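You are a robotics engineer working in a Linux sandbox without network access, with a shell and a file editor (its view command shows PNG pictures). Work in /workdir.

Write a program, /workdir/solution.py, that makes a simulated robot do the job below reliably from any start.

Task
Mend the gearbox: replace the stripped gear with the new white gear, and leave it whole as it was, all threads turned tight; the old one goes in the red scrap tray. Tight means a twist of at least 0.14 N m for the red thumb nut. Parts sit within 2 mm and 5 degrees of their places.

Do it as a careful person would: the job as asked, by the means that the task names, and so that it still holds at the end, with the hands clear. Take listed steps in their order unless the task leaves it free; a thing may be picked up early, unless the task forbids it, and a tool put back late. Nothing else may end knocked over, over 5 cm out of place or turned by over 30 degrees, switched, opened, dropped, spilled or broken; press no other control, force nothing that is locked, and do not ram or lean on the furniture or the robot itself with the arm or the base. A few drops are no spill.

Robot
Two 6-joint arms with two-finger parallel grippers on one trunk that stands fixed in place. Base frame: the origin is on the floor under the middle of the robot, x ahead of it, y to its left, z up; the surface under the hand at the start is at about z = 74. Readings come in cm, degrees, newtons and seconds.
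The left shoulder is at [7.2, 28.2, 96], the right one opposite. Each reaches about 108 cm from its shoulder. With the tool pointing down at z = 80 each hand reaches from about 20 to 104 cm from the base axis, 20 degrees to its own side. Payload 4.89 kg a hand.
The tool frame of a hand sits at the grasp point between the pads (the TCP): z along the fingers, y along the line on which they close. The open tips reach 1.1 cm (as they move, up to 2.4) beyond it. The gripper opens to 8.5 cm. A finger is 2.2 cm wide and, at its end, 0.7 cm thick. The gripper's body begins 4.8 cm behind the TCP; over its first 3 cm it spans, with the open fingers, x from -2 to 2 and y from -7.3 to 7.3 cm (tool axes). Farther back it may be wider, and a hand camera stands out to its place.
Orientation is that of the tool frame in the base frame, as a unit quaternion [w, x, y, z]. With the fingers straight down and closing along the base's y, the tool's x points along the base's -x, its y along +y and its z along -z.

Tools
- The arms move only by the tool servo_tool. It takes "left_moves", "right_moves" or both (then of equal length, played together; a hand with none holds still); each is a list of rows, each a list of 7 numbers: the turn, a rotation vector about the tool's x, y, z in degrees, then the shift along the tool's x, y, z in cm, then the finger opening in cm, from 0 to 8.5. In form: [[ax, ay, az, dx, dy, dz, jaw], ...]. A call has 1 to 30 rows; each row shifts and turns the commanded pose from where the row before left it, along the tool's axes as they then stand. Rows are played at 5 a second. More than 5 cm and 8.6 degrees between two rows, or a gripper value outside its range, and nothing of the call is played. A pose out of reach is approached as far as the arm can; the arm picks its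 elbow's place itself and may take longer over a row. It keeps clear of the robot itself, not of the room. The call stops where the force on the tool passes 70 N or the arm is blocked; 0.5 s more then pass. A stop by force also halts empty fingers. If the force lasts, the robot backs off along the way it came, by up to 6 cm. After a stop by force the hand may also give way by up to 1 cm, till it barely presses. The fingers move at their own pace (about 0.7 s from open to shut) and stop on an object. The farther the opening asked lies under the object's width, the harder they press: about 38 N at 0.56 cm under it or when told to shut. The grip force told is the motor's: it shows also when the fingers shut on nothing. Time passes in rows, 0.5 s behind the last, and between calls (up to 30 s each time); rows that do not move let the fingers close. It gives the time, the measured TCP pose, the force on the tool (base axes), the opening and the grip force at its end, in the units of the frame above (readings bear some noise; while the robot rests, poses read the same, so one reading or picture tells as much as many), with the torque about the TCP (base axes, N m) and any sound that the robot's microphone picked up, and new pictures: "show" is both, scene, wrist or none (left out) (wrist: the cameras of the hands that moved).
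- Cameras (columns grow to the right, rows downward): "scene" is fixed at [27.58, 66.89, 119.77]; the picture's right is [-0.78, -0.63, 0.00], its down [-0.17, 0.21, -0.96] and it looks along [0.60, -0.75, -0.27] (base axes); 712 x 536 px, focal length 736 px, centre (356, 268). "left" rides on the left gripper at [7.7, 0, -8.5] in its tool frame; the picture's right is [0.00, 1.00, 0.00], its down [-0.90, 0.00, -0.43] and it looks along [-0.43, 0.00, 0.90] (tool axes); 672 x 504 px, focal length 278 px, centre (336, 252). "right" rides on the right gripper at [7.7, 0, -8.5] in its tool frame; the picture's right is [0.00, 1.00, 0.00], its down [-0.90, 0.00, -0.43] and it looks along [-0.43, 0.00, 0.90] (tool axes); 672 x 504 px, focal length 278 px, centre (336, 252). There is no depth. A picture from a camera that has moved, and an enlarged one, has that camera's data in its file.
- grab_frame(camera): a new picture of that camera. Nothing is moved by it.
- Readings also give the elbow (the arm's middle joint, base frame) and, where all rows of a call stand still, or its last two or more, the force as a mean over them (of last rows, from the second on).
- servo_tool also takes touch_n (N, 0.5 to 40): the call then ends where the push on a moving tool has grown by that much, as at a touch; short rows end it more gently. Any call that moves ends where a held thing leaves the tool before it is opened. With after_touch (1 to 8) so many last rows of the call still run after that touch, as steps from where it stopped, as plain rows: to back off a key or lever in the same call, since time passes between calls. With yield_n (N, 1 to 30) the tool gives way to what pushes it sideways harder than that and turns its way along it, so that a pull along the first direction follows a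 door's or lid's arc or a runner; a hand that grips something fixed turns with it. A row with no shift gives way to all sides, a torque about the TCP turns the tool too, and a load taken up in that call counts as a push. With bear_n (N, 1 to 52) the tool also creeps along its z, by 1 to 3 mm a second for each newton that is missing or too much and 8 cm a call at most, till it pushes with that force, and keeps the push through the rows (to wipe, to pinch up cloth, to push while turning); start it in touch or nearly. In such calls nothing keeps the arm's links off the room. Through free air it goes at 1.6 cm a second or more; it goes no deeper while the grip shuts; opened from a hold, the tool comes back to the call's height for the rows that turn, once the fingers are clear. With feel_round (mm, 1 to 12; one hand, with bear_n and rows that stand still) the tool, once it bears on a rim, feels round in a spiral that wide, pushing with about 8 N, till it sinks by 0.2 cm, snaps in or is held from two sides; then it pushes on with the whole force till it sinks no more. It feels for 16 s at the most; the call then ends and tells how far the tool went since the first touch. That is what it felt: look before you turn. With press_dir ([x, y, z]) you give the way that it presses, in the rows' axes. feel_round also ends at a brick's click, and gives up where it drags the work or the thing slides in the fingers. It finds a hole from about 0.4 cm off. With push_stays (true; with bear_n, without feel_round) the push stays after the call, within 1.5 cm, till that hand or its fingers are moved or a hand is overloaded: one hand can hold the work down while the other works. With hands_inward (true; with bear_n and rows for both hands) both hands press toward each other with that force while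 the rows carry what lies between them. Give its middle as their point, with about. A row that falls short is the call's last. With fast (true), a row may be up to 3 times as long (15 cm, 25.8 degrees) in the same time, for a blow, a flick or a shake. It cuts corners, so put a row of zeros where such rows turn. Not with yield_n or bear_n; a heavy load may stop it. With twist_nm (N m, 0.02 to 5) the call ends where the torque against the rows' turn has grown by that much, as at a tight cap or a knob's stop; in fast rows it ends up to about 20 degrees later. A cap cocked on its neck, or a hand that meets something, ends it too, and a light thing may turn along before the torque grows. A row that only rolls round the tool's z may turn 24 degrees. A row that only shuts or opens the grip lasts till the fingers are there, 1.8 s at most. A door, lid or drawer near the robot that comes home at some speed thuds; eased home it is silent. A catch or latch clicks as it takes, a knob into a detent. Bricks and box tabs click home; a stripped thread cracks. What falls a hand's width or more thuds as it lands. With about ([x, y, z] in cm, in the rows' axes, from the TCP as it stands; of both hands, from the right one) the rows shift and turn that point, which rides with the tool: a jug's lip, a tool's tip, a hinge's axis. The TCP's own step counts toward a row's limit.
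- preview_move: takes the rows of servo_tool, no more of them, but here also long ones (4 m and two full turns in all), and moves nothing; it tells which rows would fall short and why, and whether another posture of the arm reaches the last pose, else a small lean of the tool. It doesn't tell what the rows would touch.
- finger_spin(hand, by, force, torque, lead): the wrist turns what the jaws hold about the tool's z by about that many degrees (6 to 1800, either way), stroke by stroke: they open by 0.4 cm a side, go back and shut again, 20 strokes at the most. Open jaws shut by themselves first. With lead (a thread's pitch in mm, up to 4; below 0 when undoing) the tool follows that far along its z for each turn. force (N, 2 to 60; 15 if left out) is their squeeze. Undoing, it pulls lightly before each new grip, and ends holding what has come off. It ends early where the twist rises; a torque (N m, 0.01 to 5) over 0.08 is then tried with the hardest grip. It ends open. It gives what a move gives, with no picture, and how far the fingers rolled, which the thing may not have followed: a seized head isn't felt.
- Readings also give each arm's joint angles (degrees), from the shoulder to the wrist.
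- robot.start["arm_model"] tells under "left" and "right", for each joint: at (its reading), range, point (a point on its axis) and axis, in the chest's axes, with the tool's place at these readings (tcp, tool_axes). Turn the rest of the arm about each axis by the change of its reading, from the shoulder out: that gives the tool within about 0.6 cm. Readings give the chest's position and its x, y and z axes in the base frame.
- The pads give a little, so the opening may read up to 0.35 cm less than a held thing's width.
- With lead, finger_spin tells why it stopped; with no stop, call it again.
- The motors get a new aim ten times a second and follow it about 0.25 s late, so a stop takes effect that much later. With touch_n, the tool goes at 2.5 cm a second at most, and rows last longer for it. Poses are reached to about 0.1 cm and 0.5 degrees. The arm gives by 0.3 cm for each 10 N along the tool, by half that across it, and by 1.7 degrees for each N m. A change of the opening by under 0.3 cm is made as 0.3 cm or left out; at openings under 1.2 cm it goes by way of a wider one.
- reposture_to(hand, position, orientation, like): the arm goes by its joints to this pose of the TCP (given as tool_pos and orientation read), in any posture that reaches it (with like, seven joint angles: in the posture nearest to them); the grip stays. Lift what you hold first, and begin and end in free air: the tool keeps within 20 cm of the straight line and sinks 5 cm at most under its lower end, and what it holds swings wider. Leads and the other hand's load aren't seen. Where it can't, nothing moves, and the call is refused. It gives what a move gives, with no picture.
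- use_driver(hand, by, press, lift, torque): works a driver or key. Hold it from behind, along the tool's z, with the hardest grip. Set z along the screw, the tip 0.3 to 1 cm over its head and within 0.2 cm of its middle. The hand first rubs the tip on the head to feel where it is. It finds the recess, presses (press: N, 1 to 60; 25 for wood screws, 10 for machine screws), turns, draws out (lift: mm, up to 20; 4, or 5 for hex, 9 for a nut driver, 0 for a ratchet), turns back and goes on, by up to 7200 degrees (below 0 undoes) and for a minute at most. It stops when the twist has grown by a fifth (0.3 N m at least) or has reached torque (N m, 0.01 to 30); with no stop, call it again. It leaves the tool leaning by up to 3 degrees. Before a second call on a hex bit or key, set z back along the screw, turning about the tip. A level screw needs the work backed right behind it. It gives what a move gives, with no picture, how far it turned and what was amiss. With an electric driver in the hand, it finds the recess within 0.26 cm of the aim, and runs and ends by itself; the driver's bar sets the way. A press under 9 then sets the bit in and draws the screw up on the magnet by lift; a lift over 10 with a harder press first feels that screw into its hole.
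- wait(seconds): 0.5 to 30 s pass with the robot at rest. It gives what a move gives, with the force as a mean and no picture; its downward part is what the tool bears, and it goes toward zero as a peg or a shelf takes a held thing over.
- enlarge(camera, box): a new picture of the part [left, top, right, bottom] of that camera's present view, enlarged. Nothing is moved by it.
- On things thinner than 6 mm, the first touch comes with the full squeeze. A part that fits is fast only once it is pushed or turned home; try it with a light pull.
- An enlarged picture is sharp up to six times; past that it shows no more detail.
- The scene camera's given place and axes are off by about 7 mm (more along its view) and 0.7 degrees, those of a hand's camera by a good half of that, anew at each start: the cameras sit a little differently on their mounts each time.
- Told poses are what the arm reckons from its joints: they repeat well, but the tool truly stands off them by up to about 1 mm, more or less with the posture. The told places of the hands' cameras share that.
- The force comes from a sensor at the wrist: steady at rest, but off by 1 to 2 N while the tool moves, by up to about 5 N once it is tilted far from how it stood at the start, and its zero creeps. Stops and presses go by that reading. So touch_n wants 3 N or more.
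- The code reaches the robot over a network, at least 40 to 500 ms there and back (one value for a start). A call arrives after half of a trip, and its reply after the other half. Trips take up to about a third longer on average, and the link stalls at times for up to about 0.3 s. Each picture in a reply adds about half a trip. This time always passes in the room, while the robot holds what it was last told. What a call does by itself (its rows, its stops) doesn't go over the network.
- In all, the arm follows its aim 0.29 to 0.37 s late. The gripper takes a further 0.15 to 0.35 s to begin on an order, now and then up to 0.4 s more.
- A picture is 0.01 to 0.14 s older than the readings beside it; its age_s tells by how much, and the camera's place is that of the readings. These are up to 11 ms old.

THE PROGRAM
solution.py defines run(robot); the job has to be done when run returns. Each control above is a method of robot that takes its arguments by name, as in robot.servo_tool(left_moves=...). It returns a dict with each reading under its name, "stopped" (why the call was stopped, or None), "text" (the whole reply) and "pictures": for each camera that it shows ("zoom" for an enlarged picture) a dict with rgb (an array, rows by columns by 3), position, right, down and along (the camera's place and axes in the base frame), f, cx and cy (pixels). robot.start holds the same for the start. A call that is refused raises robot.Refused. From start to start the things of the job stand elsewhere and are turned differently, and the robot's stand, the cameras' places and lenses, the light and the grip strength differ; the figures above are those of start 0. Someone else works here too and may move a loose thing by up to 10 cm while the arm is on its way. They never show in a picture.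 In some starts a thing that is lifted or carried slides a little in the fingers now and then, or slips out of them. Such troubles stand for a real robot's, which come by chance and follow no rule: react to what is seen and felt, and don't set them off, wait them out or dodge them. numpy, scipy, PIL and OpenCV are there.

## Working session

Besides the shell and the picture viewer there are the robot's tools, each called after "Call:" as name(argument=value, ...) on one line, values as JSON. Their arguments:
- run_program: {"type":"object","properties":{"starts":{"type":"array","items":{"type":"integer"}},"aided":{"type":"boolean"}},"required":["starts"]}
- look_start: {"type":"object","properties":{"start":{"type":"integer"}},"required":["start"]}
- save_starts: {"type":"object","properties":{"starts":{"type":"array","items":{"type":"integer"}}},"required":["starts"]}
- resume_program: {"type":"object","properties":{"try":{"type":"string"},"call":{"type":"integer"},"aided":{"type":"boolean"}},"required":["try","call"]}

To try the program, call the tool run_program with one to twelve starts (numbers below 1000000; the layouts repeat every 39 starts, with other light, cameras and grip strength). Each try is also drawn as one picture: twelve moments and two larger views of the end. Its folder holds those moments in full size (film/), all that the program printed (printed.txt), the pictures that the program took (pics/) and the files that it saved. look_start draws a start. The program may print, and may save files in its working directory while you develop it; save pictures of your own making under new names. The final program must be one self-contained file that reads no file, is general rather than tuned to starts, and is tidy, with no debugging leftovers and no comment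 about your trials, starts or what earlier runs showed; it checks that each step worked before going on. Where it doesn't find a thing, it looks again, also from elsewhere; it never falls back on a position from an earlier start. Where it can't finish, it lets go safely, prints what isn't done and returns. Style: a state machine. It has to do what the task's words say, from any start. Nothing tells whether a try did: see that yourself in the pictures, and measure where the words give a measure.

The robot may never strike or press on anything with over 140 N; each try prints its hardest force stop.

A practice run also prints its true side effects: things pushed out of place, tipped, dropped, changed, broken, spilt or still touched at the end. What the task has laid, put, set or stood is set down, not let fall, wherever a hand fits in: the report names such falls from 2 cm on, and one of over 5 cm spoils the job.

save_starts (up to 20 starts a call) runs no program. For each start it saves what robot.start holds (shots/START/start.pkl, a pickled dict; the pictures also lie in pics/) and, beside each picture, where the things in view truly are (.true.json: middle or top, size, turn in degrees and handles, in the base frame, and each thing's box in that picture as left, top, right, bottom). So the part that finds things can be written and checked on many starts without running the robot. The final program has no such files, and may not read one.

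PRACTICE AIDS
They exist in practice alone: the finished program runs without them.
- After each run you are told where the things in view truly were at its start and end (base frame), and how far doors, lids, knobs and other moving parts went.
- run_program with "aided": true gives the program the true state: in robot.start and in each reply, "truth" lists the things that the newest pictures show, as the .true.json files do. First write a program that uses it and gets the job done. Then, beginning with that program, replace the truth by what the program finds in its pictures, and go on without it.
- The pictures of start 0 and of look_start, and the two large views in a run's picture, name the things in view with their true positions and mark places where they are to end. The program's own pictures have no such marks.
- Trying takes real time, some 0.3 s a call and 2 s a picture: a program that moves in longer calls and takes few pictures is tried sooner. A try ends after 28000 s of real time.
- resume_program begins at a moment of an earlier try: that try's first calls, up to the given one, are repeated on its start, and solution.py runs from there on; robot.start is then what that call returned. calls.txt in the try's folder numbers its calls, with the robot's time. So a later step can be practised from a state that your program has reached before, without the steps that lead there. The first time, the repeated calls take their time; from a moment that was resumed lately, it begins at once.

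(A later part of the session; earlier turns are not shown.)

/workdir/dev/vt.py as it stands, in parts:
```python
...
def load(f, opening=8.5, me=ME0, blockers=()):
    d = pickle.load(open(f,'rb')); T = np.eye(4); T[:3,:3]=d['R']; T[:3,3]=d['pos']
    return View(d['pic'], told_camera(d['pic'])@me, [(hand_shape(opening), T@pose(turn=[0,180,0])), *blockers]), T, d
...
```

```bash
cd /workdir && cat src/c_job.py | head -420
```

```text
# ---------------------------------------------------------------- the job

TABLE_Z = 74.0
PITCH, THREAD_LENGTH = 0.08, 0.5
STROKE = 312.0
TIGHT, AIMED_TWIST = 0.14, 0.23
HOVER = 5.0
ATTEMPTS = 8

# Where a hand goes to look over the table: ahead, to its own side, above the table, and its yaw.
LOOKOUTS = [(62, 4, 32, 0), (74, 10, 32, 0), (64, 24, 30, 0), (48, 10, 30, 0), (74, 14, 32, -90), (70, 8, 32, 90)]
RESTING_PLACE = (52, 35, 34)
# The poses from which a camera sights a nut: yaw, lean, and the hand's place as seen from the nut.
SIGHTING_POSES = [(0, (0, 0, 0), (-2, 0, 17)), (0, (-22, -8, 0), (0, 0, 7)), (0, (22, -8, 0), (0, 0, 7)),
                  (-90, (0, 0, 0), (7, -7, 6)), (-120, (0, -20, 0), (0, 0, 7)),
                  (120, (0, 0, 0), (0, 0, 6)), (90, (0, 0, 0), (7, 7, 6))]
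# Shifts to try, in turn, when a bore lands beside its pin.
PROBES = [(0, 0)] * 2 + [(radius * np.cos(angle), radius * np.sin(angle)) for radius, count in ((0.13, 4), (0.24, 7))
                         for angle in np.linspace(0, 2 * np.pi, count, endpoint=False)]


class Thing:
    def __init__(self, name, shape):
        self.name, self.shape, self.pose = name, shape, None


class Part(Thing):
    """A part of the gearbox: its seat, the tip that it goes over, and how it is gripped."""

    def __init__(self, name, shape, x, z, tip_z, width, finger_z):
        super().__init__(name, shape)
        self.seat, self.tip_z, self.mounted = pose((x, 0, z)), tip_z, True
        self.width, self.finger_z = width, finger_z
        self.hand_yaw = 0 if x >= 0 else 180  # fingers across the box, camera over its middle
        self.thread = THREAD_LENGTH if shape is NUT else 0.0
        self.turns_on = self.thread / PITCH

    def grasp(self, frame, yaw=0, pitch=0):
        """The hand's pose for gripping the part where it has the given pose."""
        tips = UP * (self.finger_z + 1.1 * abs(np.sin(np.radians(pitch))))
        return (frame @ pose(tips, self.hand_yaw + yaw) @ pose(turn=(0, pitch, 0))
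                @ pose(UP * finger_reach(self.width)))


class Job:
    """Each state is a method that does one step, checks it, and returns the next state."""

    def __init__(self, robot):
        self.arms = [Arm(robot, "right"), Arm(robot, "left")]
        self.box, self.tray = Thing("gearbox", bed_shape()), Thing("scrap tray", tray_shape())
        self.nuts = [Part(f"thumb nut at the {end} end", NUT, x, SEAT_Z["nut"], STUD_TIP_Z, 2.05, 0.3)
                     for end, x in (("motor", STUD_X), ("output", -STUD_X))]
        cover = Part("cover", COVER, 0, SEAT_Z["cover"], HUB_TOP_Z, 4.85, 0.35)
        yellow = Part("yellow gear", output_gear_shape(), SHAFT_X["output"], SEAT_Z["output"], SHAFT_TIP_Z, 1.35, 1.2)
        green, self.stripped, self.white = (
            Part(f"{name} gear", gear_shape(colour), SHAFT_X[shaft], SEAT_Z[shaft], SHAFT_TIP_Z, 2.05, 0.95)
            for name, colour, shaft in (("green", "green", "second"), ("stripped", "tan", "first"),
                                        ("white", "grey", "first")))
        self.white.mounted = False
        self.parts = [*self.nuts, cover, yellow, green, self.stripped, self.white]
        self.agenda = [(part, "table") for part in (*self.nuts, cover, yellow, green)] + [(self.stripped, "tray")]
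        self.agenda += [(part, "seat") for part in (self.white, green, yellow, cover, *self.nuts)]
        self.spots, self.clutter = np.zeros((0, 3)), np.zeros((0, 3))
        self.attempts, self.ready = 0, False

    def run(self):
        state = self.find_gearbox
        while state:
            try:
                state = state()
            except Trouble as trouble:
                state = self.recover(state, trouble)

    def recover(self, state, trouble):
        print(f"{state.__name__}: {trouble}")
        self.attempts += 1
        if state == self.give_up or state == self.finish:
            return None
        if self.attempts >= ATTEMPTS:
            return self.give_up
        if not self.ready or not self.agenda:
            return state
        return self.carry if self.arm.load else self.approach

    # What is known

    @property
    def part(self):
        return self.agenda[0][0]

    @property
    def destination(self):
        return self.agenda[0][1]

    @property
    def table_z(self):
        return TABLE_Z if self.box.pose is None else self.box.pose[2, 3] - BOARD_THICKNESS

    @property
    def clear_z(self):
        return self.table_z + BOARD_THICKNESS + HUB_TOP_Z + 1.0

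    @property
    def front(self):
        """The way across the box that leads towards the robot."""
        return -np.sign(self.box.pose[0, 1]) * self.box.pose[:3, 1]

    def seat_of(self, part):
        return self.box.pose @ part.seat

    def assembly(self):
        shape = bed_shape()
        for part in self.parts:
            if part.mounted and (part.turns_on or not part.thread):
                shape.add(part.shape, part.seat[:3, 3])
        return shape

    def others(self, thing):
        """The shapes and poses of all other known things."""
        return [(other.shape, self.arm.hand @ self.arm.grip if other is self.arm.load else other.pose)
                for other in (self.box, self.tray, *self.parts) if other is not thing and other.pose is not None]

    def obstacles(self, thing):
        return np.vstack([apply(frame, shape.hull()) for shape, frame in self.others(thing)])

    # Moving

    def use(self, arm):
        """Work with this arm from now on; the other one makes room."""
        for other in self.arms:
            if other is not arm:
                self.rest(other)
        self.arm = arm

    def rest(self, arm):
        place = self.station(arm, *RESTING_PLACE)
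        if np.linalg.norm((arm.aim - place)[:3, 3]) > 1:
            arm.travel(place, self.clear_z, WIDE_OPEN)

    def station(self, arm, ahead, aside, height, yaw=0):
        side = np.sign(arm.shoulder[1])
        return arm.within_reach(pose((ahead, side * aside, self.table_z + height), side * yaw))

    def nearest_arm(self, frame):
        return min(self.arms, key=lambda arm: np.linalg.norm(arm.shoulder - frame[:3, 3]))

    def travel(self, goal, jaw=WIDE_OPEN):
        self.arm.travel(goal, self.clear_z, SHUT if self.arm.load else jaw)

    def can_visit(self, arm, hand):
        return arm.reaches(shifted(hand, UP * max(0, self.clear_z + 3.7 - hand[2, 3])))

    def choose(self, arm, hands, part):
        """The first of the poses that the arm can visit with room for its open hand, or None."""
        points, gripper = self.obstacles(part), hand_shape(part.width + 1.0)
        best, most = None, 0.1
        for hand in hands:
            if self.can_visit(arm, hand):
                local = apply(inverse(hand), points)
                room = min(gripper.distance(local), CAMERA.distance(local) / 2)
                if room > 0.6:
                    return hand
                if room > most:
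                    best, most = hand, room
        return best

    def plan_grasp(self, arm, part):
        if part.mounted:
            hand = part.grasp(pose(part.pose[:3, 3], yaw_of(self.box.pose)))
            return hand if self.can_visit(arm, hand) else None
        yaws = sorted(range(-165, 181, 15), key=abs) if part.shape is not COVER else (0, 180)
        hands = (part.grasp(part.pose, yaw, pitch) for pitch in (0, 10, -10, 20, -20) for yaw in yaws)
        return self.choose(arm, (hand for hand in hands if tilt_of(hand) < 35), part)

    def plan_scrapping(self, arm, grip):
        """The hand's pose for setting the stripped gear into the tray; it leans only if it has to."""
        floor = apply(self.tray.pose, UP * TRAY_FLOOR)
        inwards = unit((arm.shoulder - floor) * [1, 1, 0])
        frames = (pose(floor + by * inwards + UP * self.stripped.shape.radius * np.sin(np.radians(lean)),
                       turn=lean * np.cross(UP, inwards)) @ pose(yaw=yaw_of(self.tray.pose) + yaw)
                  for by, lean in ((0, 0), (0.7, 0), (0.7, 6), (0.7, 12), (0.7, 18), (0.7, 26))
                  for yaw in sorted(range(0, 360, 30), key=lambda yaw: abs(wrap(yaw_of(self.tray.pose) + yaw))))
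        return self.choose(arm, (frame @ inverse(grip) for frame in frames), self.stripped)

    def can_deliver(self, arm, grip):
        if self.destination == "tray":
            return arm is self.nearest_arm(self.tray.pose)
        return self.destination == "table" or self.can_visit(arm, self.seat_of(self.part) @ inverse(grip))

    def set_down(self, hand):
        """Lower the load till it touches, and let go if that is at the given pose of the hand."""
        touched = self.arm.move(shifted(hand, UP * 0.5), step=0.4, touch_n=5)
        touched = touched or self.arm.move(shifted(hand, UP * -1.0), step=0.12, touch_n=4)
        if not touched or self.arm.hand[2, 3] > hand[2, 3] + 0.7:
            raise Trouble(f"no free surface was felt for the {self.part.name}")
        self.let_go()

    def let_go(self):
        self.part.pose = self.arm.hand @ self.arm.grip
        self.arm.release(self.part)
        self.arm.move(self.arm.aim @ pose(UP * HOVER), step=1.5)

    # Looking

    def recognise(self, thing, guess, doubt=0.25, tilt=4.0):
        """Look closely from where the hand is; if the thing is about at the guess, note its pose."""
        shape = thing.shape
        middle = apply(guess, shape.middle)
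        view = self.arm.view(middle, shape.radius + 0.4 + 2 * doubt, self.others(thing))
        yaw = {0: 0, 30: 10}.get(shape.period, 8 * doubt)
        frame, score = fit(view, shape, guess, [doubt, doubt, doubt, tilt, tilt, yaw])
        if score < 0.5 or view.share_in_sight(shape, frame) < 0.3 or view.colour_share(shape, frame) < 0.5:
            return False
        thing.pose = frame
        if thing in self.parts:
            offset = inverse(self.seat_of(thing)) @ frame
            thing.mounted = np.hypot(*offset[:2, 3]) < 0.4 and -0.5 < offset[2, 3] < 1.0
        return True

    def look_around(self, thing):
        """Look for a thing in all that the camera sees."""
        def allowed(places):
            near = np.linalg.norm((places - self.box.pose[:3, 3])[:, :2], axis=1) < 50
            for other in self.parts:
                if other is not thing and other.shape is thing.shape:
                    near &= np.linalg.norm(view.project(places) - view.project(other.pose[:3, 3]), axis=1) > 10
            return near

        view = self.arm.view(blockers=self.others(thing))
        heights = (0.6, 6.5, 9.5) if thing in self.parts and thing.pose is not None else (0.6,)
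        return any(self.recognise(thing, guess, doubt=0.5, tilt=2 if thing is self.tray else 10)
                   for height in heights for guess in search(view, thing.shape, self.table_z + height, allowed))

    def find(self, thing):
        """Look for a thing from here, and then from one lookout after the other."""
        if self.look_around(thing):
            return
        arms = [self.arm] if self.arm.load else sorted(self.arms, key=lambda arm: arm is not self.arm)
        for lookout in LOOKOUTS:
            for arm in arms:
                self.use(arm)
                self.travel(self.station(arm, *lookout))
                if self.look_around(thing):
                    return
        raise Trouble(f"the {thing.name} was not found")

    def locate_box(self, near):
        """Renew the pose of the box, which stands loose, from a look at it around a part's seat."""
        shape, held = self.assembly(), self.arm.load
        blockers = [(held.shape, self.arm.hand @ self.arm.grip)] if held else []
        for doubt in (0.15, 0.8):
            view = self.arm.view(self.seat_of(near)[:3, 3] - 3 * self.arm.hand[:3, 0], 7 + 3 * doubt, blockers)
            frame, score = fit(view, shape, self.box.pose, [doubt, doubt, 0.1, 0, 0, 4 * doubt])
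            if score > 0.5:
                self.move_box(frame)
                return
        raise Trouble("the gearbox was not recognised")

    def move_box(self, frame):
        for part in self.parts:
            if part.mounted:
                part.pose = frame @ (part.seat if part.pose is None else inverse(self.box.pose) @ part.pose)
        self.box.pose = frame

    def measure_grip(self):
        """See how the part sits in the fingers; returns whether it was recognised there."""
        arm, shape = self.arm, self.part.shape
        guess = arm.hand @ arm.grip
        view = arm.view(apply(guess, shape.middle), shape.radius + 1.0)
        for doubt in (0.2, 0.6):
            spread = [doubt, doubt / 3, doubt, 5 * doubt, 30 * doubt, {0: 0, 30: 10}.get(shape.period, 1.5)]
            frame, score = fit(view, shape, guess, spread, arm.hand[:3, :3])
            if score > 0.5:
                arm.grip = inverse(arm.hand) @ frame
                break
        off = yaw_of(arm.grip) + self.part.hand_yaw
        arm.grip = arm.grip @ pose(yaw=-shape.period * round(off / shape.period) if shape.period else -off)
        self.part.pose = arm.hand @ arm.grip
        return score > 0.5

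    def note_free_table(self):
        """Note the places in sight in front of the box, and all edges, as of things that lie there."""
        view = self.arm.view()
        foot = self.box.pose[:3, 3] - UP * BOARD_THICKNESS
        spots = np.array([foot + out * self.front + along * self.box.pose[:3, 0]
                          for out in range(13, 28) for along in range(-24, 25)])
        self.spots = spots[view.shows(spots)]
        self.clutter = view.on_plane(view.edges[view.edge_strengths > 0.09], self.table_z)

    # States: getting ready

    def find_gearbox(self):
        shape = closed_box_shape()
        self.use(self.arms[self.attempts % 2])
        for lookout in LOOKOUTS:
            self.travel(self.station(self.arm, *lookout))
            z = self.table_z + BOARD_THICKNESS + SEAT_Z["cover"]
            for guess in search(self.arm.view(), shape, z, lambda places: np.abs(places[:, 1]) < 45):
                view = self.arm.view(guess[:3, 3], shape.radius)
                frame, score = fit(view, shape, guess, [0.4, 0.4, 0.6, 0.5, 0.5, 2])
                if score > 0.5 and view.colour_share(shape, frame) > 0.9:
                    self.move_box(pose(frame[:3, 3] - UP * SEAT_Z["cover"], yaw_of(frame)))
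                    return self.calibrate
        raise Trouble("the gearbox was not found")

    def calibrate(self):
        """Each hand sights the nut on its side from all round, to learn how its camera sits."""
        for arm in self.arms:
            self.use(arm)
            nut = min(self.nuts, key=lambda nut: np.linalg.norm(nut.pose[:3, 3] - arm.shoulder))
            top, sightings = apply(nut.pose, UP * NUT.height), []
            for yaw, lean, place in SIGHTING_POSES:
                self.travel(arm.within_reach(pose(top, turn=lean) @ pose(yaw=yaw) @ pose(place)))
                doubt = 0.5 if len(sightings) < 5 else 0.2
                view = arm.view(top, NUT.radius + 4 * doubt)
                frame, score = fit(view, NUT, pose(top - UP * NUT.height), [doubt, doubt, doubt, 1, 1, 10])
                if score > 0.5:
                    sightings.append((arm.hand, view.told, apply(inverse(view.camera) @ frame, UP * NUT.height)))
                    top = arm.calibrate(sightings, top)
            if len(sightings) < len(SIGHTING_POSES) - 1:
                raise Trouble(f"the {arm.side} camera did not get enough sightings of the {nut.name}")
            self.move_box(shifted(self.box.pose, top - apply(nut.pose, UP * NUT.height)))
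            self.locate_box(nut)
        return self.survey_table

    def survey_table(self):
        self.travel(self.arm.within_reach(pose(self.box.pose[:3, 3] + 14 * self.front + UP * 30)))
        self.note_free_table()
        self.find(self.tray)
        self.find(self.white)
        self.ready, self.attempts = True, 0
        return self.approach

    # States: taking a part

    def approach(self):
        """Hover over the part and see that it still lies as the hand means to take it."""
        part = self.part
        for _ in range(5):
            plans = [(arm, hand) for arm in self.arms if (hand := self.plan_grasp(arm, part)) is not None]
            if not plans:
                self.find(part)
                raise Trouble(f"no hand can get at the {part.name}")
            arm, hand = max(plans, key=lambda plan: (self.can_deliver(plan[0], inverse(part.grasp(np.eye(4)))),
                                                     plan[0].spare_reach(plan[1]) + 3 * (plan[0] is self.arm)))
            self.use(arm)
            self.travel(hand @ pose(UP * (HOVER - 1 if part.mounted else HOVER)), part.width + 1.0)
            if part.mounted:
                self.locate_box(part)
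            if not self.recognise(part, part.pose):
                part.mounted = False
                self.find(part)
                continue
            self.grasp_pose = self.plan_grasp(arm, part)
            if self.grasp_pose is not None:
                change = inverse(hand) @ self.grasp_pose
                if np.linalg.norm(change[:3, 3]) < 0.8 and np.linalg.norm(turn_of(change)) < 6:
                    return self.unscrew if part.turns_on and self.destination == "table" else self.grasp
        raise Trouble(f"the {part.name} could not be approached")

    def descend(self, hand, jaw):
        self.arm.move(hand @ pose(UP * 3), jaw)
        if self.arm.move(hand, step=0.4, touch_n=6) and self.arm.hand[2, 3] > hand[2, 3] + 0.25:
            self.arm.move(hand @ pose(UP * 3))
            raise Trouble(f"the fingers touched something on their way to the {self.part.name}")

    def grasp(self):
        self.descend(self.grasp_pose, self.part.width + 1.0)
        self.arm.take(self.part)
        return self.lift

    def wound(self, nut, roll):
        """The pose for gripping a nut on its stud with the wrist rolled by so much."""
        hand = nut.grasp(pose(nut.pose[:3, 3]))
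        return hand @ pose(yaw=roll - self.arm.wrist_roll(hand))

    def unscrew(self):
        arm, nut = self.arm, self.part
        start, loose = self.wound(nut, -STROKE / 2), nut.width + 0.9
        self.descend(start, loose)
        idle_force = arm.force[2]
        while nut.turns_on + 0.3 > STROKE / 360:
            end = start @ pose(yaw=STROKE)
            higher = end @ pose(UP * PITCH * STROKE / 360)
            arm.take(nut)
            arm.play(arm.rolling(start, STROKE, SHUT) + arm.pause(end, SHUT, 1) + arm.pause(end, loose, 1)
                     + arm.pause(higher, loose, 1) + arm.rolling(higher, -STROKE, loose))
            arm.load, start = None, higher @ pose(yaw=-STROKE)
            nut.pose = shifted(nut.pose, UP * PITCH * STROKE / 360)
            nut.turns_on = max(0.01, nut.turns_on - STROKE / 360)
        arm.take(nut)
        pulled = start @ pose(UP * 0.12)
        tested = pulled @ pose(UP * 0.3, STROKE)
        arm.play([(pulled, SHUT)] + arm.rolling(pulled, STROKE, SHUT) + arm.pause(tested, SHUT, 6))
        if arm.force[2] < idle_force - 1.5:
            arm.move(start @ pose(UP * 0.05, STROKE), step=0.15)
            arm.release(nut)
            raise Trouble(f"the {nut.name} still holds on its thread")
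        nut.turns_on = 0
        return self.lift

    def lift(self):
        """Draw the part up gently, so that nothing comes along with it."""
        arm, part, start = self.arm, self.part, self.arm.aim
        free_z = self.box.pose[2, 3] + part.tip_z if part.mounted else part.pose[2, 3]
        goal = shifted(start, UP * (free_z + 0.6 - part.pose[2, 3]))
        for _ in range(3):
            if not arm.move(goal, step=0.3, touch_n=4.5):
                part.mounted = False
                arm.move(arm.raised(goal, self.clear_z), step=2.5)
                return self.carry
        arm.move(start, step=0.2, touch_n=8)
        arm.release(part)
        raise Trouble(f"the {part.name} is stuck")

    # States: putting a part
```

```bash
cd /workdir && cat src/c_job.py | tail -n +421; cat dev/harness.py; cat dev/resume.py; cat dev/lg.sh; cat build.sh
```

```text
    def carry(self):
        """Deliver the part, or set it on the table for a better grip or for the other hand."""
        well_held = self.measure_grip() and tilt_of(self.arm.grip) < 12
        if self.destination == "table" or not well_held or not self.can_deliver(self.arm, self.arm.grip):
            return self.park
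        return self.scrap if self.destination == "tray" else self.insert

    def park(self):
        arm, part = self.arm, self.part
        things, clutter = (cKDTree(points[:, :2]) for points in (self.obstacles(part), self.clutter))
        wish = self.seat_of(part)[:3, 3] + (24 if part.shape is COVER else 14) * self.front
        for spot in sorted(self.spots, key=lambda spot: np.linalg.norm(spot - wish)):
            frame = pose(spot, yaw_of(self.box.pose))
            footprint, hand = apply(frame, part.shape.hull())[:, :2], arm.holding(frame)
            if (things.query(footprint)[0].min() > 3.2 and clutter.query(footprint)[0].min() > 2.6
                    and all(self.can_visit(either, hand) for either in self.arms)):
                break
        else:
            self.note_free_table()
            raise Trouble(f"there is no free place for the {part.name}")
        self.travel(shifted(hand, UP * 3))
        self.measure_grip()
        self.spots = self.spots[np.linalg.norm(self.spots - spot, axis=1) > 1.5]
        self.set_down(arm.holding(frame))
        return self.check

    def scrap(self):
        arm = self.arm
        for height in (11, 4):
            for _ in range(3):
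                hand, believed = self.plan_scrapping(arm, arm.grip), self.tray.pose
                if hand is None:
                    raise Trouble("the scrap tray is out of reach")
                self.travel(shifted(hand, UP * height))
                if not self.recognise(self.tray, believed, tilt=1):
                    self.find(self.tray)
                    return self.carry
                if np.linalg.norm((self.tray.pose - believed)[:3, 3]) < 0.7:
                    break
        self.measure_grip()
        self.set_down(hand)
        return self.check

    def insert(self):
        """Lower the part over its pin; feel for the bore and for a gap between the teeth."""
        arm, part = self.arm, self.part
        over = arm.raised(arm.holding(self.seat_of(part)), self.clear_z)
        self.travel(shifted(over, 5 * self.front))
        self.locate_box(part)
        if not self.measure_grip():
            return self.park
        rest = self.seat_of(part) @ pose(UP * part.thread)
        entry = self.box.pose[2, 3] + part.tip_z - rest[2, 3]
        arm.move(arm.holding(rest @ pose(UP * (self.clear_z - rest[2, 3]))))
        gap, yaw, probes = entry + 0.4, 0.0, list(PROBES)
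        shift = probes.pop(0)
        while probes and yaw < 40:
            arm.move(arm.holding(rest @ pose((*shift, gap + 0.3), yaw)), step=1)
            before = np.inf
            while 0.2 < gap < before - 0.12:
                arm.move(arm.holding(rest @ pose((*shift, -0.12), yaw)), step=0.2, touch_n=6)
                before, gap = gap, (inverse(rest) @ arm.hand @ arm.grip)[2, 3]
            if gap <= 0.2:
                part.mounted = True
                self.let_go()
                return self.check
            self.measure_grip()
            gap = (inverse(rest) @ arm.hand @ arm.grip)[2, 3]
            if gap > entry - 0.4 or part.shape is COVER:
                shift = probes.pop(0)
            else:
                yaw += 4.0
        arm.move(arm.raised(arm.aim, self.clear_z), step=0.3)
        raise Trouble(f"the {part.name} did not go home")

    def check(self):
        """See where the part has come to lie; take it again if that is not where it belongs."""
        part = self.part
        if part.mounted:
            self.locate_box(part)
        if not self.recognise(part, part.pose):
            part.mounted = False
            self.find(part)
        if self.destination == "tray" and self.over_tray(part):
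            return self.next_part
        if self.destination == "table" and part.pose[2, 3] < self.table_z + BOARD_THICKNESS + 0.5:
            return self.next_part
        if self.destination == "seat" and self.seated(part, part.thread):
            return self.tighten if part.thread else self.next_part
        self.attempts += 1
        return self.approach if self.attempts < ATTEMPTS else self.give_up

    def over_tray(self, part):
        return np.all(np.abs(apply(inverse(self.tray.pose), apply(part.pose, part.shape.middle))) < (4, 3, 2.5))

    def seated(self, part, slack=0.0):
        offset = inverse(self.seat_of(part)) @ part.pose
        return part.mounted and offset[2, 3] < 0.2 + 1.4 * slack and tilt_of(offset) < 5

    def tighten(self):
        """Run the nut down stroke by stroke, then turn it on in small steps and measure the twist."""
        arm, nut = self.arm, self.part
        start, loose = self.wound(nut, STROKE / 2), nut.width + 0.9
        lowest = nut.grasp(self.seat_of(nut))[2, 3]
        self.descend(start, loose)
        for _ in range(12):
            pushed = start @ pose(UP * -0.12)
            arm.take(nut)
            pace = 24 if nut.turns_on + 1.5 < nut.thread / PITCH else 12
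            snug = arm.play([(pushed, SHUT)] + arm.rolling(pushed, -STROKE, SHUT, pace), twist_nm=0.12)
            nut.turns_on += (STROKE / 2 - arm.wrist_roll(arm.aim)) / 360
            start = shifted(start, UP * max(lowest - start[2, 3], -PITCH * STROKE / 360))
            arm.release(nut)
            arm.move(start, loose)
            if snug and (twist := self.torque_up(nut, start)):
                break
        else:
            nut.turns_on = 0
            raise Trouble(f"the {nut.name} did not get tight")
        arm.move(nut.grasp(self.seat_of(nut)) @ pose(UP * (HOVER - 1)), step=1.5)
        nut.pose = self.seat_of(nut)
        self.locate_box(nut)
        if not self.recognise(nut, nut.pose) or not self.seated(nut):
            self.agenda.insert(0, (nut, "table"))
            raise Trouble(f"the {nut.name} is tight but not down on the cover")
        print(f"The {nut.name} is tight at {twist:.2f} N m.")
        return self.next_part

    def torque_up(self, nut, start):
        """Turn a snug nut on till it bears the twist aimed at; returns the twist, or 0 if it is not tight."""
        arm = self.arm
        idle, twist = arm.mean_twist(6), 0.0
        arm.take(nut)
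        for _ in range(12):
            arm.move(arm.aim @ pose(yaw=-np.clip(150 * (AIMED_TWIST - twist), 7, 15)))
            twist = arm.mean_twist() - idle
            if twist > AIMED_TWIST:
                break
        arm.release(nut)
        arm.move(start)
        return twist if twist > TIGHT + 0.04 else 0.0

    # States: ending

    def next_part(self):
        self.agenda.pop(0)
        self.attempts = 0
        return self.approach if self.agenda else self.finish

    def finish(self):
        for arm in self.arms:
            self.rest(arm)
        print("The gearbox is mended, and the stripped gear lies in the scrap tray.")

    def give_up(self):
        print("Not done: " + "; ".join(f"the {part.name} to the {place}" for part, place in self.agenda) + ".")
        if self.arm.load:
            self.park()
        for arm in self.arms:
            self.rest(arm)


def run(robot):
    Job(robot).run()


# ======== development harness
import builtins as _b, pickle as _pk, traceback as _tb, time as _time
np.set_printoptions(precision=2, suppress=True, linewidth=200)
_D = dict(n=0, clock=0.0, fit=0, truth=[])
def _log(*a):
    with open('log.txt', 'a') as f: _b.print(*a, file=f)
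def print(*a):
    _log('PRINT', *a); _b.print(f"[{_D['n']}]", *a)
def _d(fr): return f"{fr[:3,3].round(2).tolist()} y{yaw_of(fr):.1f} a{np.degrees(fr[:2,2]).round(1).tolist()}" + (' FLIP' if fr[2,2] < 0 else '')
class _R:
    def __init__(s, r): s._r = r; s.start = r.start; s.Refused = r.Refused
    def __getattr__(s, name):
        def call(**kw):
            rep = getattr(s._r, name)(**kw); _D['n'] += 1; _D['clock'] = rep.get('clock', _D['clock'])
            if rep.get('truth'): _D['truth'] = rep['truth']
            if name == 'servo_tool':
                k = 'left' if 'left_moves' in kw else 'right'; w, x, y, z = rep[k + '_orientation']
                H = pose(rep[k + '_tool_pos'], turn=Rotation.from_quat([x, y, z, w]).as_rotvec(degrees=True)) @ TOOL_TO_HAND
                extra = {a: b for a, b in rep.items() if not a.startswith(('left', 'right', 'chest', 'stopped')) and a not in ('text', 'pictures', 'truth', 'clock', 'arm_model')}
                _log(f"  {_D['n']} {rep['clock']} {k[0]} n{len(kw[k + '_moves'])}", *[f'{a}={b}' for a, b in kw.items() if 'moves' not in a], _d(H), 'F', rep.get(k + '_mean force', rep[k + '_wrist_force']), 'Tz', rep[k + '_wrist_torque'][2], 'o', rep[k + '_opening'], rep[k + '_grasp_force'], (rep['stopped'] or '')[:75], extra or '')
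            return rep
        return call
_fit = fit
def fit(view, shape, guess, spread, *a, **k):
    fr, sc = _fit(view, shape, guess, spread, *a, **k); _D['fit'] += 1
    name = f"f{_D['fit']:03d}"
    im = view.rgb.copy(); p, t = view.outline(shape, fr)
    if len(p):
        for q, w in zip(view.project(apply(fr, p)), view.match(fr, p, t, 1)[2]):
            cv2.circle(im, (int(q[0]*16), int(q[1]*16)), 18, (0,255,255) if w > 0.5 else (255,0,255), -1, cv2.LINE_AA, 4)
    cv2.putText(im, f'{name} {sc:.2f}', (5, 22), 0, 0.7, (255, 255, 255), 2)
    cv2.imwrite(name + '.jpg', im[..., ::-1])
    _pk.dump(dict(png=cv2.imencode('.png', view.rgb)[1], told=view.told, camera=view.camera, f=view.focal, c=view.centre + 0.5, blockers=[(vars(s), f) for s, f in view.blockers], shape=vars(shape), guess=guess, spread=spread, a=a, result=fr, score=sc, truth=_D['truth']), open(name + '.pkl', 'wb'))
    mid = apply(fr, shape.middle); T = [t for t in _D['truth'] if 'centre' in t and 'yaw' in t]
    t = min(T, key=lambda t: np.linalg.norm(mid - t['centre'])) if T else None
    _log(f"    {name} r{shape.radius} s{sc:.2f} v{view.share_in_sight(shape, fr):.2f} c{view.colour_share(shape, fr) if shape.spots else 1:.2f}", _d(fr), 'moved', (fr - guess)[:3, 3].round(2).tolist(), *(['true', t['name'][:8], (t['centre'] - mid).round(2).tolist(), t['yaw'], t.get('tilt')] if t else []))
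    return fr, sc
def _save(j, name):
    things = [j.box, j.tray, *j.parts]
    plain = lambda o, skip: {k: v for k, v in vars(o).items() if k not in skip and isinstance(v, (np.ndarray, np.generic, int, float, bool, type(None)))}
    _pk.dump(dict(name=name, things=[plain(t, ('seat', 'width', 'finger_z', 'tip_z')) for t in things], arms=[plain(a, ('load',)) for a in j.arms], loads=[things.index(a.load) if a.load else None for a in j.arms],
                  job=plain(j, ()), arm=j.arms.index(j.arm), agenda=[(things.index(p), d) for p, d in j.agenda]), open(f"s{_D['n']:04d}_{name}.pkl", 'wb'))
def _trace(cls, name):
    f = getattr(cls, name)
    def g(self, *a, **k):
        _log(f"== {name} {self.agenda[0][0].name + ' ' + self.agenda[0][1] if self.agenda else ''} [{_D['n']}] t={_D['clock']}")
        if name not in ('find', 'measure_grip', 'torque_up'): _save(self, name)
        out = f(self, *a, **k)
        if name == 'measure_grip': _log('    grip', _d(self.arm.grip))
        if name == 'calibrate':
            for arm in self.arms: _log('    cal', arm.side, arm.mount_error[:3, 3], turn_of(arm.mount_error), arm.camera_shift)
        return out
    g.__name__ = name; setattr(cls, name, g)
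for _n in 'find_gearbox calibrate survey_table approach grasp unscrew lift carry park scrap insert check tighten torque_up finish give_up find measure_grip inspect turn_over'.split():
    if hasattr(Job, _n): _trace(Job, _n)
_mt = Arm.mean_twist
def _mean_twist(self, *a, **k):
    v = _mt(self, *a, **k); _log(f'    twist {v:.3f}'); return v
Arm.mean_twist = _mean_twist
def run(robot):
    t0 = _time.time()
    try: Job(_R(robot)).run()
    except Exception: _log(_tb.format_exc()); _b.print(_tb.format_exc()[-700:])
    _b.print('calls', _D['n'], 'sim', _D['clock'], 'real', round(_time.time() - t0))
import sys,glob,base64,zlib,subprocess
f=glob.glob(f'/workdir/runs/{sys.argv[1]}/s{int(sys.argv[2]):04d}_*.pkl')[0]
extra=sys.argv[3] if len(sys.argv)>3 else 'pass'
open('/workdir/dev/res.py','w').write('''
import base64, zlib
_S = _pk.loads(zlib.decompress(base64.b64decode(%r)))
def run(robot):
    t0 = _time.time(); _D['n'] = %d
    r = _R(robot); r.start = dict(robot.start); r.start.setdefault('pictures', {}); r.start['pictures'] = dict(r.start['pictures'] or {})
    for k in ('left', 'right'): r.start['pictures'][k] = r.grab_frame(camera=k)['pictures'][k]
    if 'arm_model' not in r.start: r.start['arm_model'] = %r
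    j = Job(r); things = [j.box, j.tray, *j.parts]
    for o, d in zip(things + j.arms + [j], _S['things'] + _S['arms'] + [_S['job']]): vars(o).update(d)
    for a, l in zip(j.arms, _S['loads']): a.load = None if l is None else things[l]
    j.arm = j.arms[_S['arm']]; j.agenda = [(things[i], d) for i, d in _S['agenda']]
    j.find_gearbox = getattr(j, _S['name'])
    try:
        %s
        j.run()
    except Exception: _log(_tb.format_exc()); _b.print(_tb.format_exc()[-700:])
    _b.print('calls', _D['n'], 'sim', _D['clock'], 'real', round(_time.time() - t0))
''' % (base64.b64encode(zlib.compress(open(f,'rb').read())), int(sys.argv[2]), __import__('pickle').load(open('/workdir/shots/0/start.pkl','rb'))['arm_model'], extra))
print(f); subprocess.run(['/workdir/build.sh','dev/res.py'])
#!/bin/bash
# usage: lg.sh run from to
awk -v a=$2 -v b=$3 '/^  [0-9]+ /{n=$1} n>=a && n<=b' /workdir/runs/$1/log.txt | sed 's/, /,/g; s/stopped in row/row/; s/the force on the tool changed by.*/TOUCH/; s/thumb nut at the //' | cut -c1-${4:-190}
#!/bin/bash
cd /workdir
cat src/a_vision.py src/b_arm.py src/c_job.py > solution.py
[ "$1" = final ] || cat dev/harness.py "$@" >> solution.py
python -c "import ast;ast.parse(open('/workdir/solution.py').read())" && wc -l solution.py
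```

```bash
cd /workdir && ls runs; ls runs/011_start7 | grep -v '^f[0-9]' | head -70 | tr '\n' ' '; for s in 7 9; do echo; echo == $s; cat runs/011_start$s/printed.txt | cut -c1-200; grep -n -B3 -A1 'left the' runs/011_start$s/log.txt | cut -c1-230; done
```

```text
003_start0
004_start0
005_start0
006_start11
006_start2
006_start4
006_start9
007_start11
007_start2
007_start9
008_start0
008_start9
009_start0
010_start9
011_start0
011_start20
011_start7
011_start9
calls.txt film film.png log.txt pics printed.txt s0000_find_gearbox.pkl s0004_calibrate.pkl s0035_survey_table.pkl s0041_approach.pkl s0044_unscrew.pkl s0062_lift.pkl s0064_carry.pkl s0065_park.pkl s0072_check.pkl s0073_approach.pkl s0078_unscrew.pkl s0096_lift.pkl s0098_carry.pkl s0099_park.pkl s0106_check.pkl s0107_approach.pkl s0112_grasp.pkl s0115_lift.pkl s0117_carry.pkl s0118_park.pkl s0125_check.pkl s0126_approach.pkl s0130_grasp.pkl s0133_lift.pkl s0135_carry.pkl s0136_park.pkl s0143_check.pkl s0144_approach.pkl s0149_grasp.pkl s0152_lift.pkl s0154_carry.pkl s0155_park.pkl s0162_check.pkl s0163_approach.pkl s0168_grasp.pkl s0171_lift.pkl s0173_carry.pkl s0174_park.pkl s0181_check.pkl s0182_approach.pkl s0187_grasp.pkl s0190_lift.pkl s0192_approach.pkl s0195_grasp.pkl s0198_lift.pkl s0200_carry.pkl s0201_scrap.pkl s0203_approach.pkl s0219_approach.pkl s0224_approach.pkl s0313_approach.pkl s0323_approach.pkl s0333_give_up.pkl solution.py 
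== 7
[192] lift: the stripped gear left the fingers
[203] scrap: the stripped gear left the fingers
[219] approach: no hand can get at the stripped gear
[224] approach: no hand can get at the stripped gear
[313] approach: the stripped gear could not be approached
[323] approach: no hand can get at the stripped gear
[333] approach: no hand can get at the stripped gear
[333] Not done: the stripped gear to the tray; the white gear to the seat; the green gear to the seat; the yellow gear to the seat; the cover to the seat; the thumb nut at the motor end to the seat; t
calls 335 sim 662.5 real 982
255-  190 467.3 r n3 [67.57, 17.92, 77.3] y90.0 a[0.1, 0.6] F [-0.46, 0.0, 0.92] Tz 0.0 o 2.04 38.5  
256-== lift stripped gear tray [190] t=467.3
257-  191 469.1 r n4 touch_n=4.5 [67.64, 17.95, 77.93] y90.0 a[0.1, 0.6] F [-0.53, -0.11, -0.12] Tz -0.01 o 2.04 39.2  
258:  192 471.1 r n7 [67.62, 17.94, 90.17] y90.0 a[-0.1, 0.2] F [-0.44, -0.1, 0.82] Tz -0.02 o 0.0 30.4 stopped in row 7 (right hand): the held thing left the tool; the commanded  {'heard': 'thud'}
259:PRINT lift: the stripped gear left the fingers
260-== approach stripped gear tray [192] t=471.1
--
274-    grip [0.04, 0.01, -3.3] y-0.0 a[-0.3, 0.1]
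275-== scrap stripped gear tray [201] t=486.7
276-  202 491.4 r n14 [92.77, -17.67, 90.15] y-0.2 a[0.2, 0.1] F [-0.3, -0.08, 0.56] Tz 0.01 o 2.04 38.0  
277:  203 492.7 r n3 [92.76, -17.63, 89.66] y-0.2 a[0.2, -0.0] F [-0.15, 0.15, 0.31] Tz 0.01 o 0.0 31.1 stopped in row 3 (right hand): the held thing left the tool; the commanded  {'heard': 'thud'}
278:PRINT scrap: the stripped gear left the fingers
279-== approach stripped gear tray [203] t=492.7

== 9
[119] park: the cover left the fingers
[311] lift: the thumb nut at the motor end left the fingers
[325] approach: stopped in row 11 (right hand): the arm was blocked; the commanded pose is now the measured one
[326] approach: stopped in row 2 (right hand): the arm was blocked; the commanded pose is now the measured one
[327] approach: stopped in row 2 (right hand): the arm was blocked; the commanded pose is now the measured one
[328] approach: stopped in row 2 (right hand): the arm was blocked; the commanded pose is now the measured one
[329] approach: stopped in row 3 (right hand): the arm was blocked; the commanded pose is now the measured one
[330] approach: stopped in row 2 (right hand): the arm was blocked; the commanded pose is now the measured one
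[331] approach: stopped in row 2 (right hand): the arm was blocked (forearm on something outside); the commanded pose is now the measured one
[331] Not done: the thumb nut at the motor end to the seat; the thumb nut at the output end to the seat.
calls 332 sim 646.8 real 981
146-    f032 r9.6 s0.91 v0.82 c1.00 [75.51, 3.86, 86.98] y89.7 a[-0.5, 0.0] moved [0.02, 0.03, -0.05] true gearbox  [-0.01, 0.04, -0.03] -90.0 0
147-    grip [0.05, -0.02, -2.55] y0.1 a[0.0, 0.7]
148-== park cover table [118] t=288.4
149:  119 290.6 l n8 [58.37, 3.73, 89.52] y89.5 a[0.5, 0.2] F [0.4, 0.3, 0.3] Tz 0.0 o 0.96 2.3 stopped in row 5 (left hand): the held thing left the tool; the commanded p 
150:PRINT park: the cover left the fingers
151-== approach cover table [119] t=290.6
--
424-  309 615.1 l n3 [61.55, 11.79, 76.7] y89.7 a[0.2, 0.2] F [0.15, 0.03, 1.16] Tz 0.04 o 1.96 44.0  
425-== lift thumb nut at the motor end seat [309] t=615.1
426-  310 616.7 l n4 touch_n=4.5 [61.54, 11.78, 77.23] y89.7 a[0.2, 0.2] F [0.3, 0.33, 0.31] Tz 0.02 o 1.96 43.9  
427:  311 618.0 l n7 [61.51, 11.78, 85.35] y89.7 a[0.1, 0.2] F [-0.1, 0.0, 0.1] Tz 0.03 o 0.0 32.0 stopped in row 4 (left hand): the held thing left the tool; the commanded p 
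428:PRINT lift: the thumb nut at the motor end left the fingers
429-== approach thumb nut at the motor end seat [311] t=618.0
```

```bash
cd /workdir && cat dev/vt.py; cat dev/mont.py; cat dev/t3.py; cat dev/smoke.py; python - <<'E'
import cv2,numpy as np,pickle
ims=[]
for f in ['011_start7/f063','011_start7/f065','011_start9/f087','011_start9/f089']:
    d=pickle.load(open(f'runs/{f}.pkl','rb')); ims.append(cv2.imdecode(d['png'],1)[...,::-1])
cv2.imwrite('/tmp/a.jpg',np.vstack([np.hstack(ims[:2]),np.hstack(ims[2:])]))
E
```

```text
import sys, pickle, time, numpy as np, cv2
exec(open('/workdir/src/a_vision.py').read())
from PIL import Image
np.set_printoptions(precision=3, suppress=True, linewidth=170)
ME0 = pose([-0.55,0.042,-0.073], turn=[-0.17,0.01,0.517])
def load(f, opening=8.5, me=ME0, blockers=()):
    d = pickle.load(open(f,'rb')); T = np.eye(4); T[:3,:3]=d['R']; T[:3,3]=d['pos']
    return View(d['pic'], told_camera(d['pic'])@me, [(hand_shape(opening), T@pose(turn=[0,180,0])), *blockers]), T, d
def draw(v, items, text=''):
    im = v.rgb.copy()
    for shape, fr in items:
        p, t = v.outline(shape, fr)
        if not len(p): continue
        w = v.match(fr, p, t, 1)[2]
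        for q, k in zip(v.project(apply(fr, p)), w):
            cv2.circle(im, (int(q[0]*16), int(q[1]*16)), 20, (0,255,255) if k>0.5 else (255,0,255), -1, cv2.LINE_AA, 4)
    cv2.putText(im, text, (5,22), 0, 0.7, (255,255,255), 2)
    return im
def sheet(ims, cols=3, out='/workdir/pics/a.png', W=2000):
    ims = list(ims)
    while len(ims)%cols: ims.append(ims[0]*0)
    im = Image.fromarray(np.vstack([np.hstack(ims[i:i+cols]) for i in range(0,len(ims),cols)]))
    if im.width>W: im = im.resize((W,int(im.height*W/im.width)), Image.LANCZOS)
    im.save(out)
def desc(fr): return f'{fr[:3,3]} yaw {yaw_of(fr):.1f} axis {np.degrees(fr[:2,2])}'
import sys
from PIL import Image
out=sys.argv[1]; cols=int(sys.argv[2]); fs=sys.argv[3:]
ims=[Image.open(f).convert('RGB') for f in fs]
w=max(i.width for i in ims); h=max(i.height for i in ims)
rows=(len(ims)+cols-1)//cols
W=Image.new('RGB',(w*cols,h*rows))
for k,i in enumerate(ims): W.paste(i,((k%cols)*w,(k//cols)*h))
if W.width>2000: W=W.resize((2000,int(W.height*2000/W.width)),Image.LANCZOS)
W.save(out)
exec(open('/workdir/dev/vt.py').read())
import json
from scipy.spatial.transform import Rotation as Rot
def truth(s):
    T={}
    for c in ['scene','left','right']:
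        for t in json.load(open(f'shots/{s}/pics/000_{c}.true.json'))['things']: T[t['name']]=t
    return T
def sview(s,c):
    d=pickle.load(open(f'shots/{s}/start.pkl','rb')); w,x,y,z=d[c+'_orientation']; T=pose(d[c+'_tool_pos']); T[:3,:3]=Rot.from_quat([x,y,z,w]).as_matrix()
    return View(d['pictures'][c],told_camera(d['pictures'][c]),[(hand_shape(8.5),T@pose(turn=[0,180,0]))])
if __name__=='__main__':
  W=gear_shape('grey'); CLOSED_BOX=closed_box_shape(); TRAY=tray_shape(); ok=lambda p:(abs(p[:,1])<45)&(p[:,0]<105)
  for s in range(0,26,2):
    T=truth(s); v=sview(s,'right'); out=[]
    for n,sh,z in [('gearbox cover',CLOSED_BOX,83.4),('red scrap tray',TRAY,75.2),('white gear',W,75.0)]:
        if n not in T: continue
        p=np.array(T[n].get('centre',T[n].get('top'))); t0=time.time(); c=search(v,sh,z,ok); 
        f=[fit(v,sh,k,[.3,.3,.3,0,0,3 if sh.period else 0]) for k in c]
        out.append(f"{n[-5:]} {int(v.shows(p[None])[0])} "+' '.join(f"{np.linalg.norm(k[:2,3]-p[:2]):.1f}/{sc:.2f}" for k,sc in f)+f" {time.time()-t0:.1f}s")
    print(s,' | '.join(out))

  for f in ['yellow_full','green_full','cover_full']:
    v=load(f'runs/008_start0/{f}.pkl')[0]
    for n,sh in (('cover',COVER),('nut',NUT),('yel',output_gear_shape()),('green',gear_shape('green'))):
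        t0=time.time(); c=search(v,sh,74.4,ok); print(f,n,[(k[:2,3].round(1).tolist(),round(yaw_of(k))) for k in c],round(time.time()-t0,1))
import pickle,os
src=''.join(open('/workdir/src/'+f).read() for f in ('a_vision.py','b_arm.py','c_job.py')); exec(src)
np.set_printoptions(precision=2, suppress=True)
class R:
    start=pickle.load(open('/workdir/shots/0/start.pkl','rb')); Refused=ValueError
j=Job(R); a=j.arms[1]
for a in j.arms: print(a.span,a.side_offset,a.wrist_link,a.hand_length,a._posture(a.hand),a.wrist_roll(a.hand))
j.move_box(pose((85.5,3.9,75.2),90)); j.tray.pose=pose((95.4,6.5,75.2),90); j.white.pose=pose((75.4,-14.5,75),turn=(0,-17,0))
import time
for p in j.parts:
    for a in j.arms:
        t=time.time(); h=j.plan_grasp(a,p); print(p.name,a.side,None if h is None else (h[:3,3],round(yaw_of(h)),round(a.spare_reach(h),2)),round(time.time()-t,2))
for a in j.arms:
    t=time.time(); h=j.plan_scrapping(a,inverse(j.stripped.grasp(np.eye(4)))); print(None if h is None else (h[:3,3],yaw_of(h),tilt_of(h)),time.time()-t)
```

View /tmp/a.jpg

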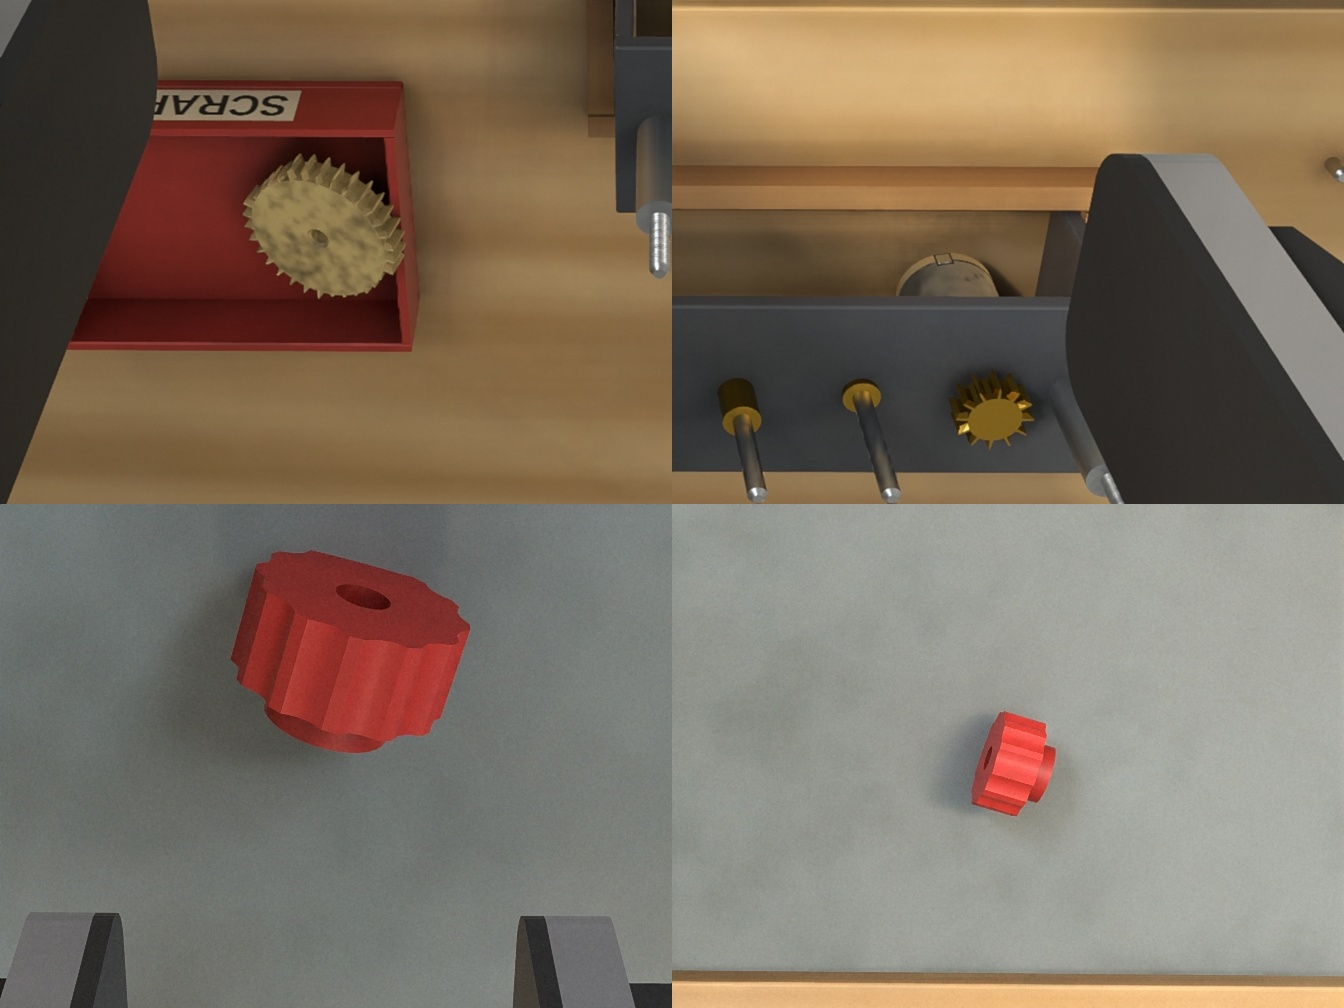

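```bash
cd /workdir && grep -l finger_spin runs/*/calls.txt; grep -h -i -A0 'spin\|rolled' runs/0{08,09,10}*/printed.txt | cut -c1-330 | head -20; echo; awk '/== tighten/{f=1} f' runs/011_start20/log.txt | sed 's/, /,/g' | cut -c1-150 | sed -n '24,52p'
```

```text
runs/004_start0/calls.txt
runs/009_start0/calls.txt
runs/010_start9/calls.txt

  335 782.1 l n3 [85.53,7.1,86.5] y140.8 a[0.1,0.1] F [-0.41,-0.45,0.36] Tz -0.03 o 1.91 47.6  
  336 786.4 l n14 twist_nm=0.12 [85.53,7.08,86.43] y-171.2 a[0.3,0.0] F [-2.0,-2.7,0.4] Tz 0.03 o 1.91 47.6  
  337 788.1 l n1 [85.55,7.11,86.45] y-171.2 a[0.2,0.0] F [-0.6,-0.43,0.27] Tz -0.01 o 3.12 0.1  
  338 792.9 l n19 [85.59,7.12,86.59] y140.7 a[0.1,-0.0] F [0.51,-0.05,0.28] Tz -0.02 o 3.12 0.0  
  339 795.3 l n3 [85.57,7.1,86.59] y140.7 a[0.1,-0.0] F [-0.23,-0.66,0.22] Tz -0.03 o 1.91 47.6  
  340 801.4 l n27 twist_nm=0.12 [85.55,7.08,86.51] y-140.6 a[0.0,-0.4] F [0.1,0.6,1.9] Tz -0.11 o 1.91 47.7 stopped in row 26 (left hand): the torque 
  341 803.3 l n1 [85.54,7.08,86.51] y-139.7 a[0.0,-0.4] F [0.29,0.09,-0.01] Tz 0.0 o 3.0 0.1  
  342 807.8 l n17 [85.52,7.06,86.63] y141.3 a[0.0,-0.3] F [0.21,0.03,0.41] Tz -0.01 o 3.04 0.0  
== torque_up thumb nut at the motor end seat [342] t=807.8
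    twist -0.012
  348 817.2 l n3 [85.53,7.07,86.64] y141.2 a[-0.2,-0.4] F [0.33,0.12,0.45] Tz -0.05 o 2.03 47.7  
  349 819.0 l n4 [85.53,7.07,86.63] y126.4 a[0.1,-0.3] F [0.13,0.34,-0.02] Tz 0.06 o 1.91 47.4  
    twist 0.010
  353 825.2 l n4 [85.53,7.07,86.63] y111.8 a[0.1,-0.3] F [0.15,0.11,0.15] Tz 0.14 o 1.91 48.2  
    twist 0.057
  357 831.2 l n4 [85.53,7.06,86.63] y96.8 a[-0.1,-0.2] F [0.13,-0.15,0.22] Tz 0.23 o 1.91 47.9  
    twist 0.113
  361 837.3 l n4 [85.54,7.06,86.62] y82.0 a[0.1,-0.1] F [-0.4,-0.24,0.33] Tz 0.37 o 1.95 48.0  
    twist 0.190
  365 843.4 l n4 [85.54,7.06,86.63] y75.0 a[-0.2,0.0] F [-0.37,0.01,0.46] Tz 0.4 o 1.95 47.7  
    twist 0.223
  369 849.4 l n1 [85.56,7.05,86.62] y74.4 a[0.0,-0.3] F [-0.05,0.32,0.33] Tz -0.02 o 3.04 0.1  
  370 851.8 l n7 [85.55,7.05,86.6] y141.2 a[0.0,-0.3] F [0.25,0.03,0.43] Tz -0.01 o 3.04 0.1  
  371 854.2 l n7 [85.58,7.01,90.63] y89.9 a[0.1,-0.4] F [0.02,-0.09,0.24] Tz -0.01 o 3.04 0.1  
    f088 r9.8 s0.74 v0.64 c1.00 [85.49,-1.03,75.15] y89.8 a[0.0,0.0] moved [-0.01,0.03,-0.04] true gearbox  [0.01,-0.07,0.05] -90.0 0
    f089 r1.1 s0.88 v1.00 c1.00 [85.51,7.1,83.79] y89.4 a[0.1,0.3] moved [-0.01,0.03,-0.05] true red thum [-0.01,-0.1,0.11] 146.0 0
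PRINT The thumb nut at the motor end is tight at 0.23 N m.
== approach thumb nut at the output end seat [373] t=854.2
  374 860.3 l n15 [52.09,34.98,108.1] y-0.3 a[0.1,-0.2] F [-0.4,0.37,0.24] Tz -0.01 o 8.5 0.2  
```

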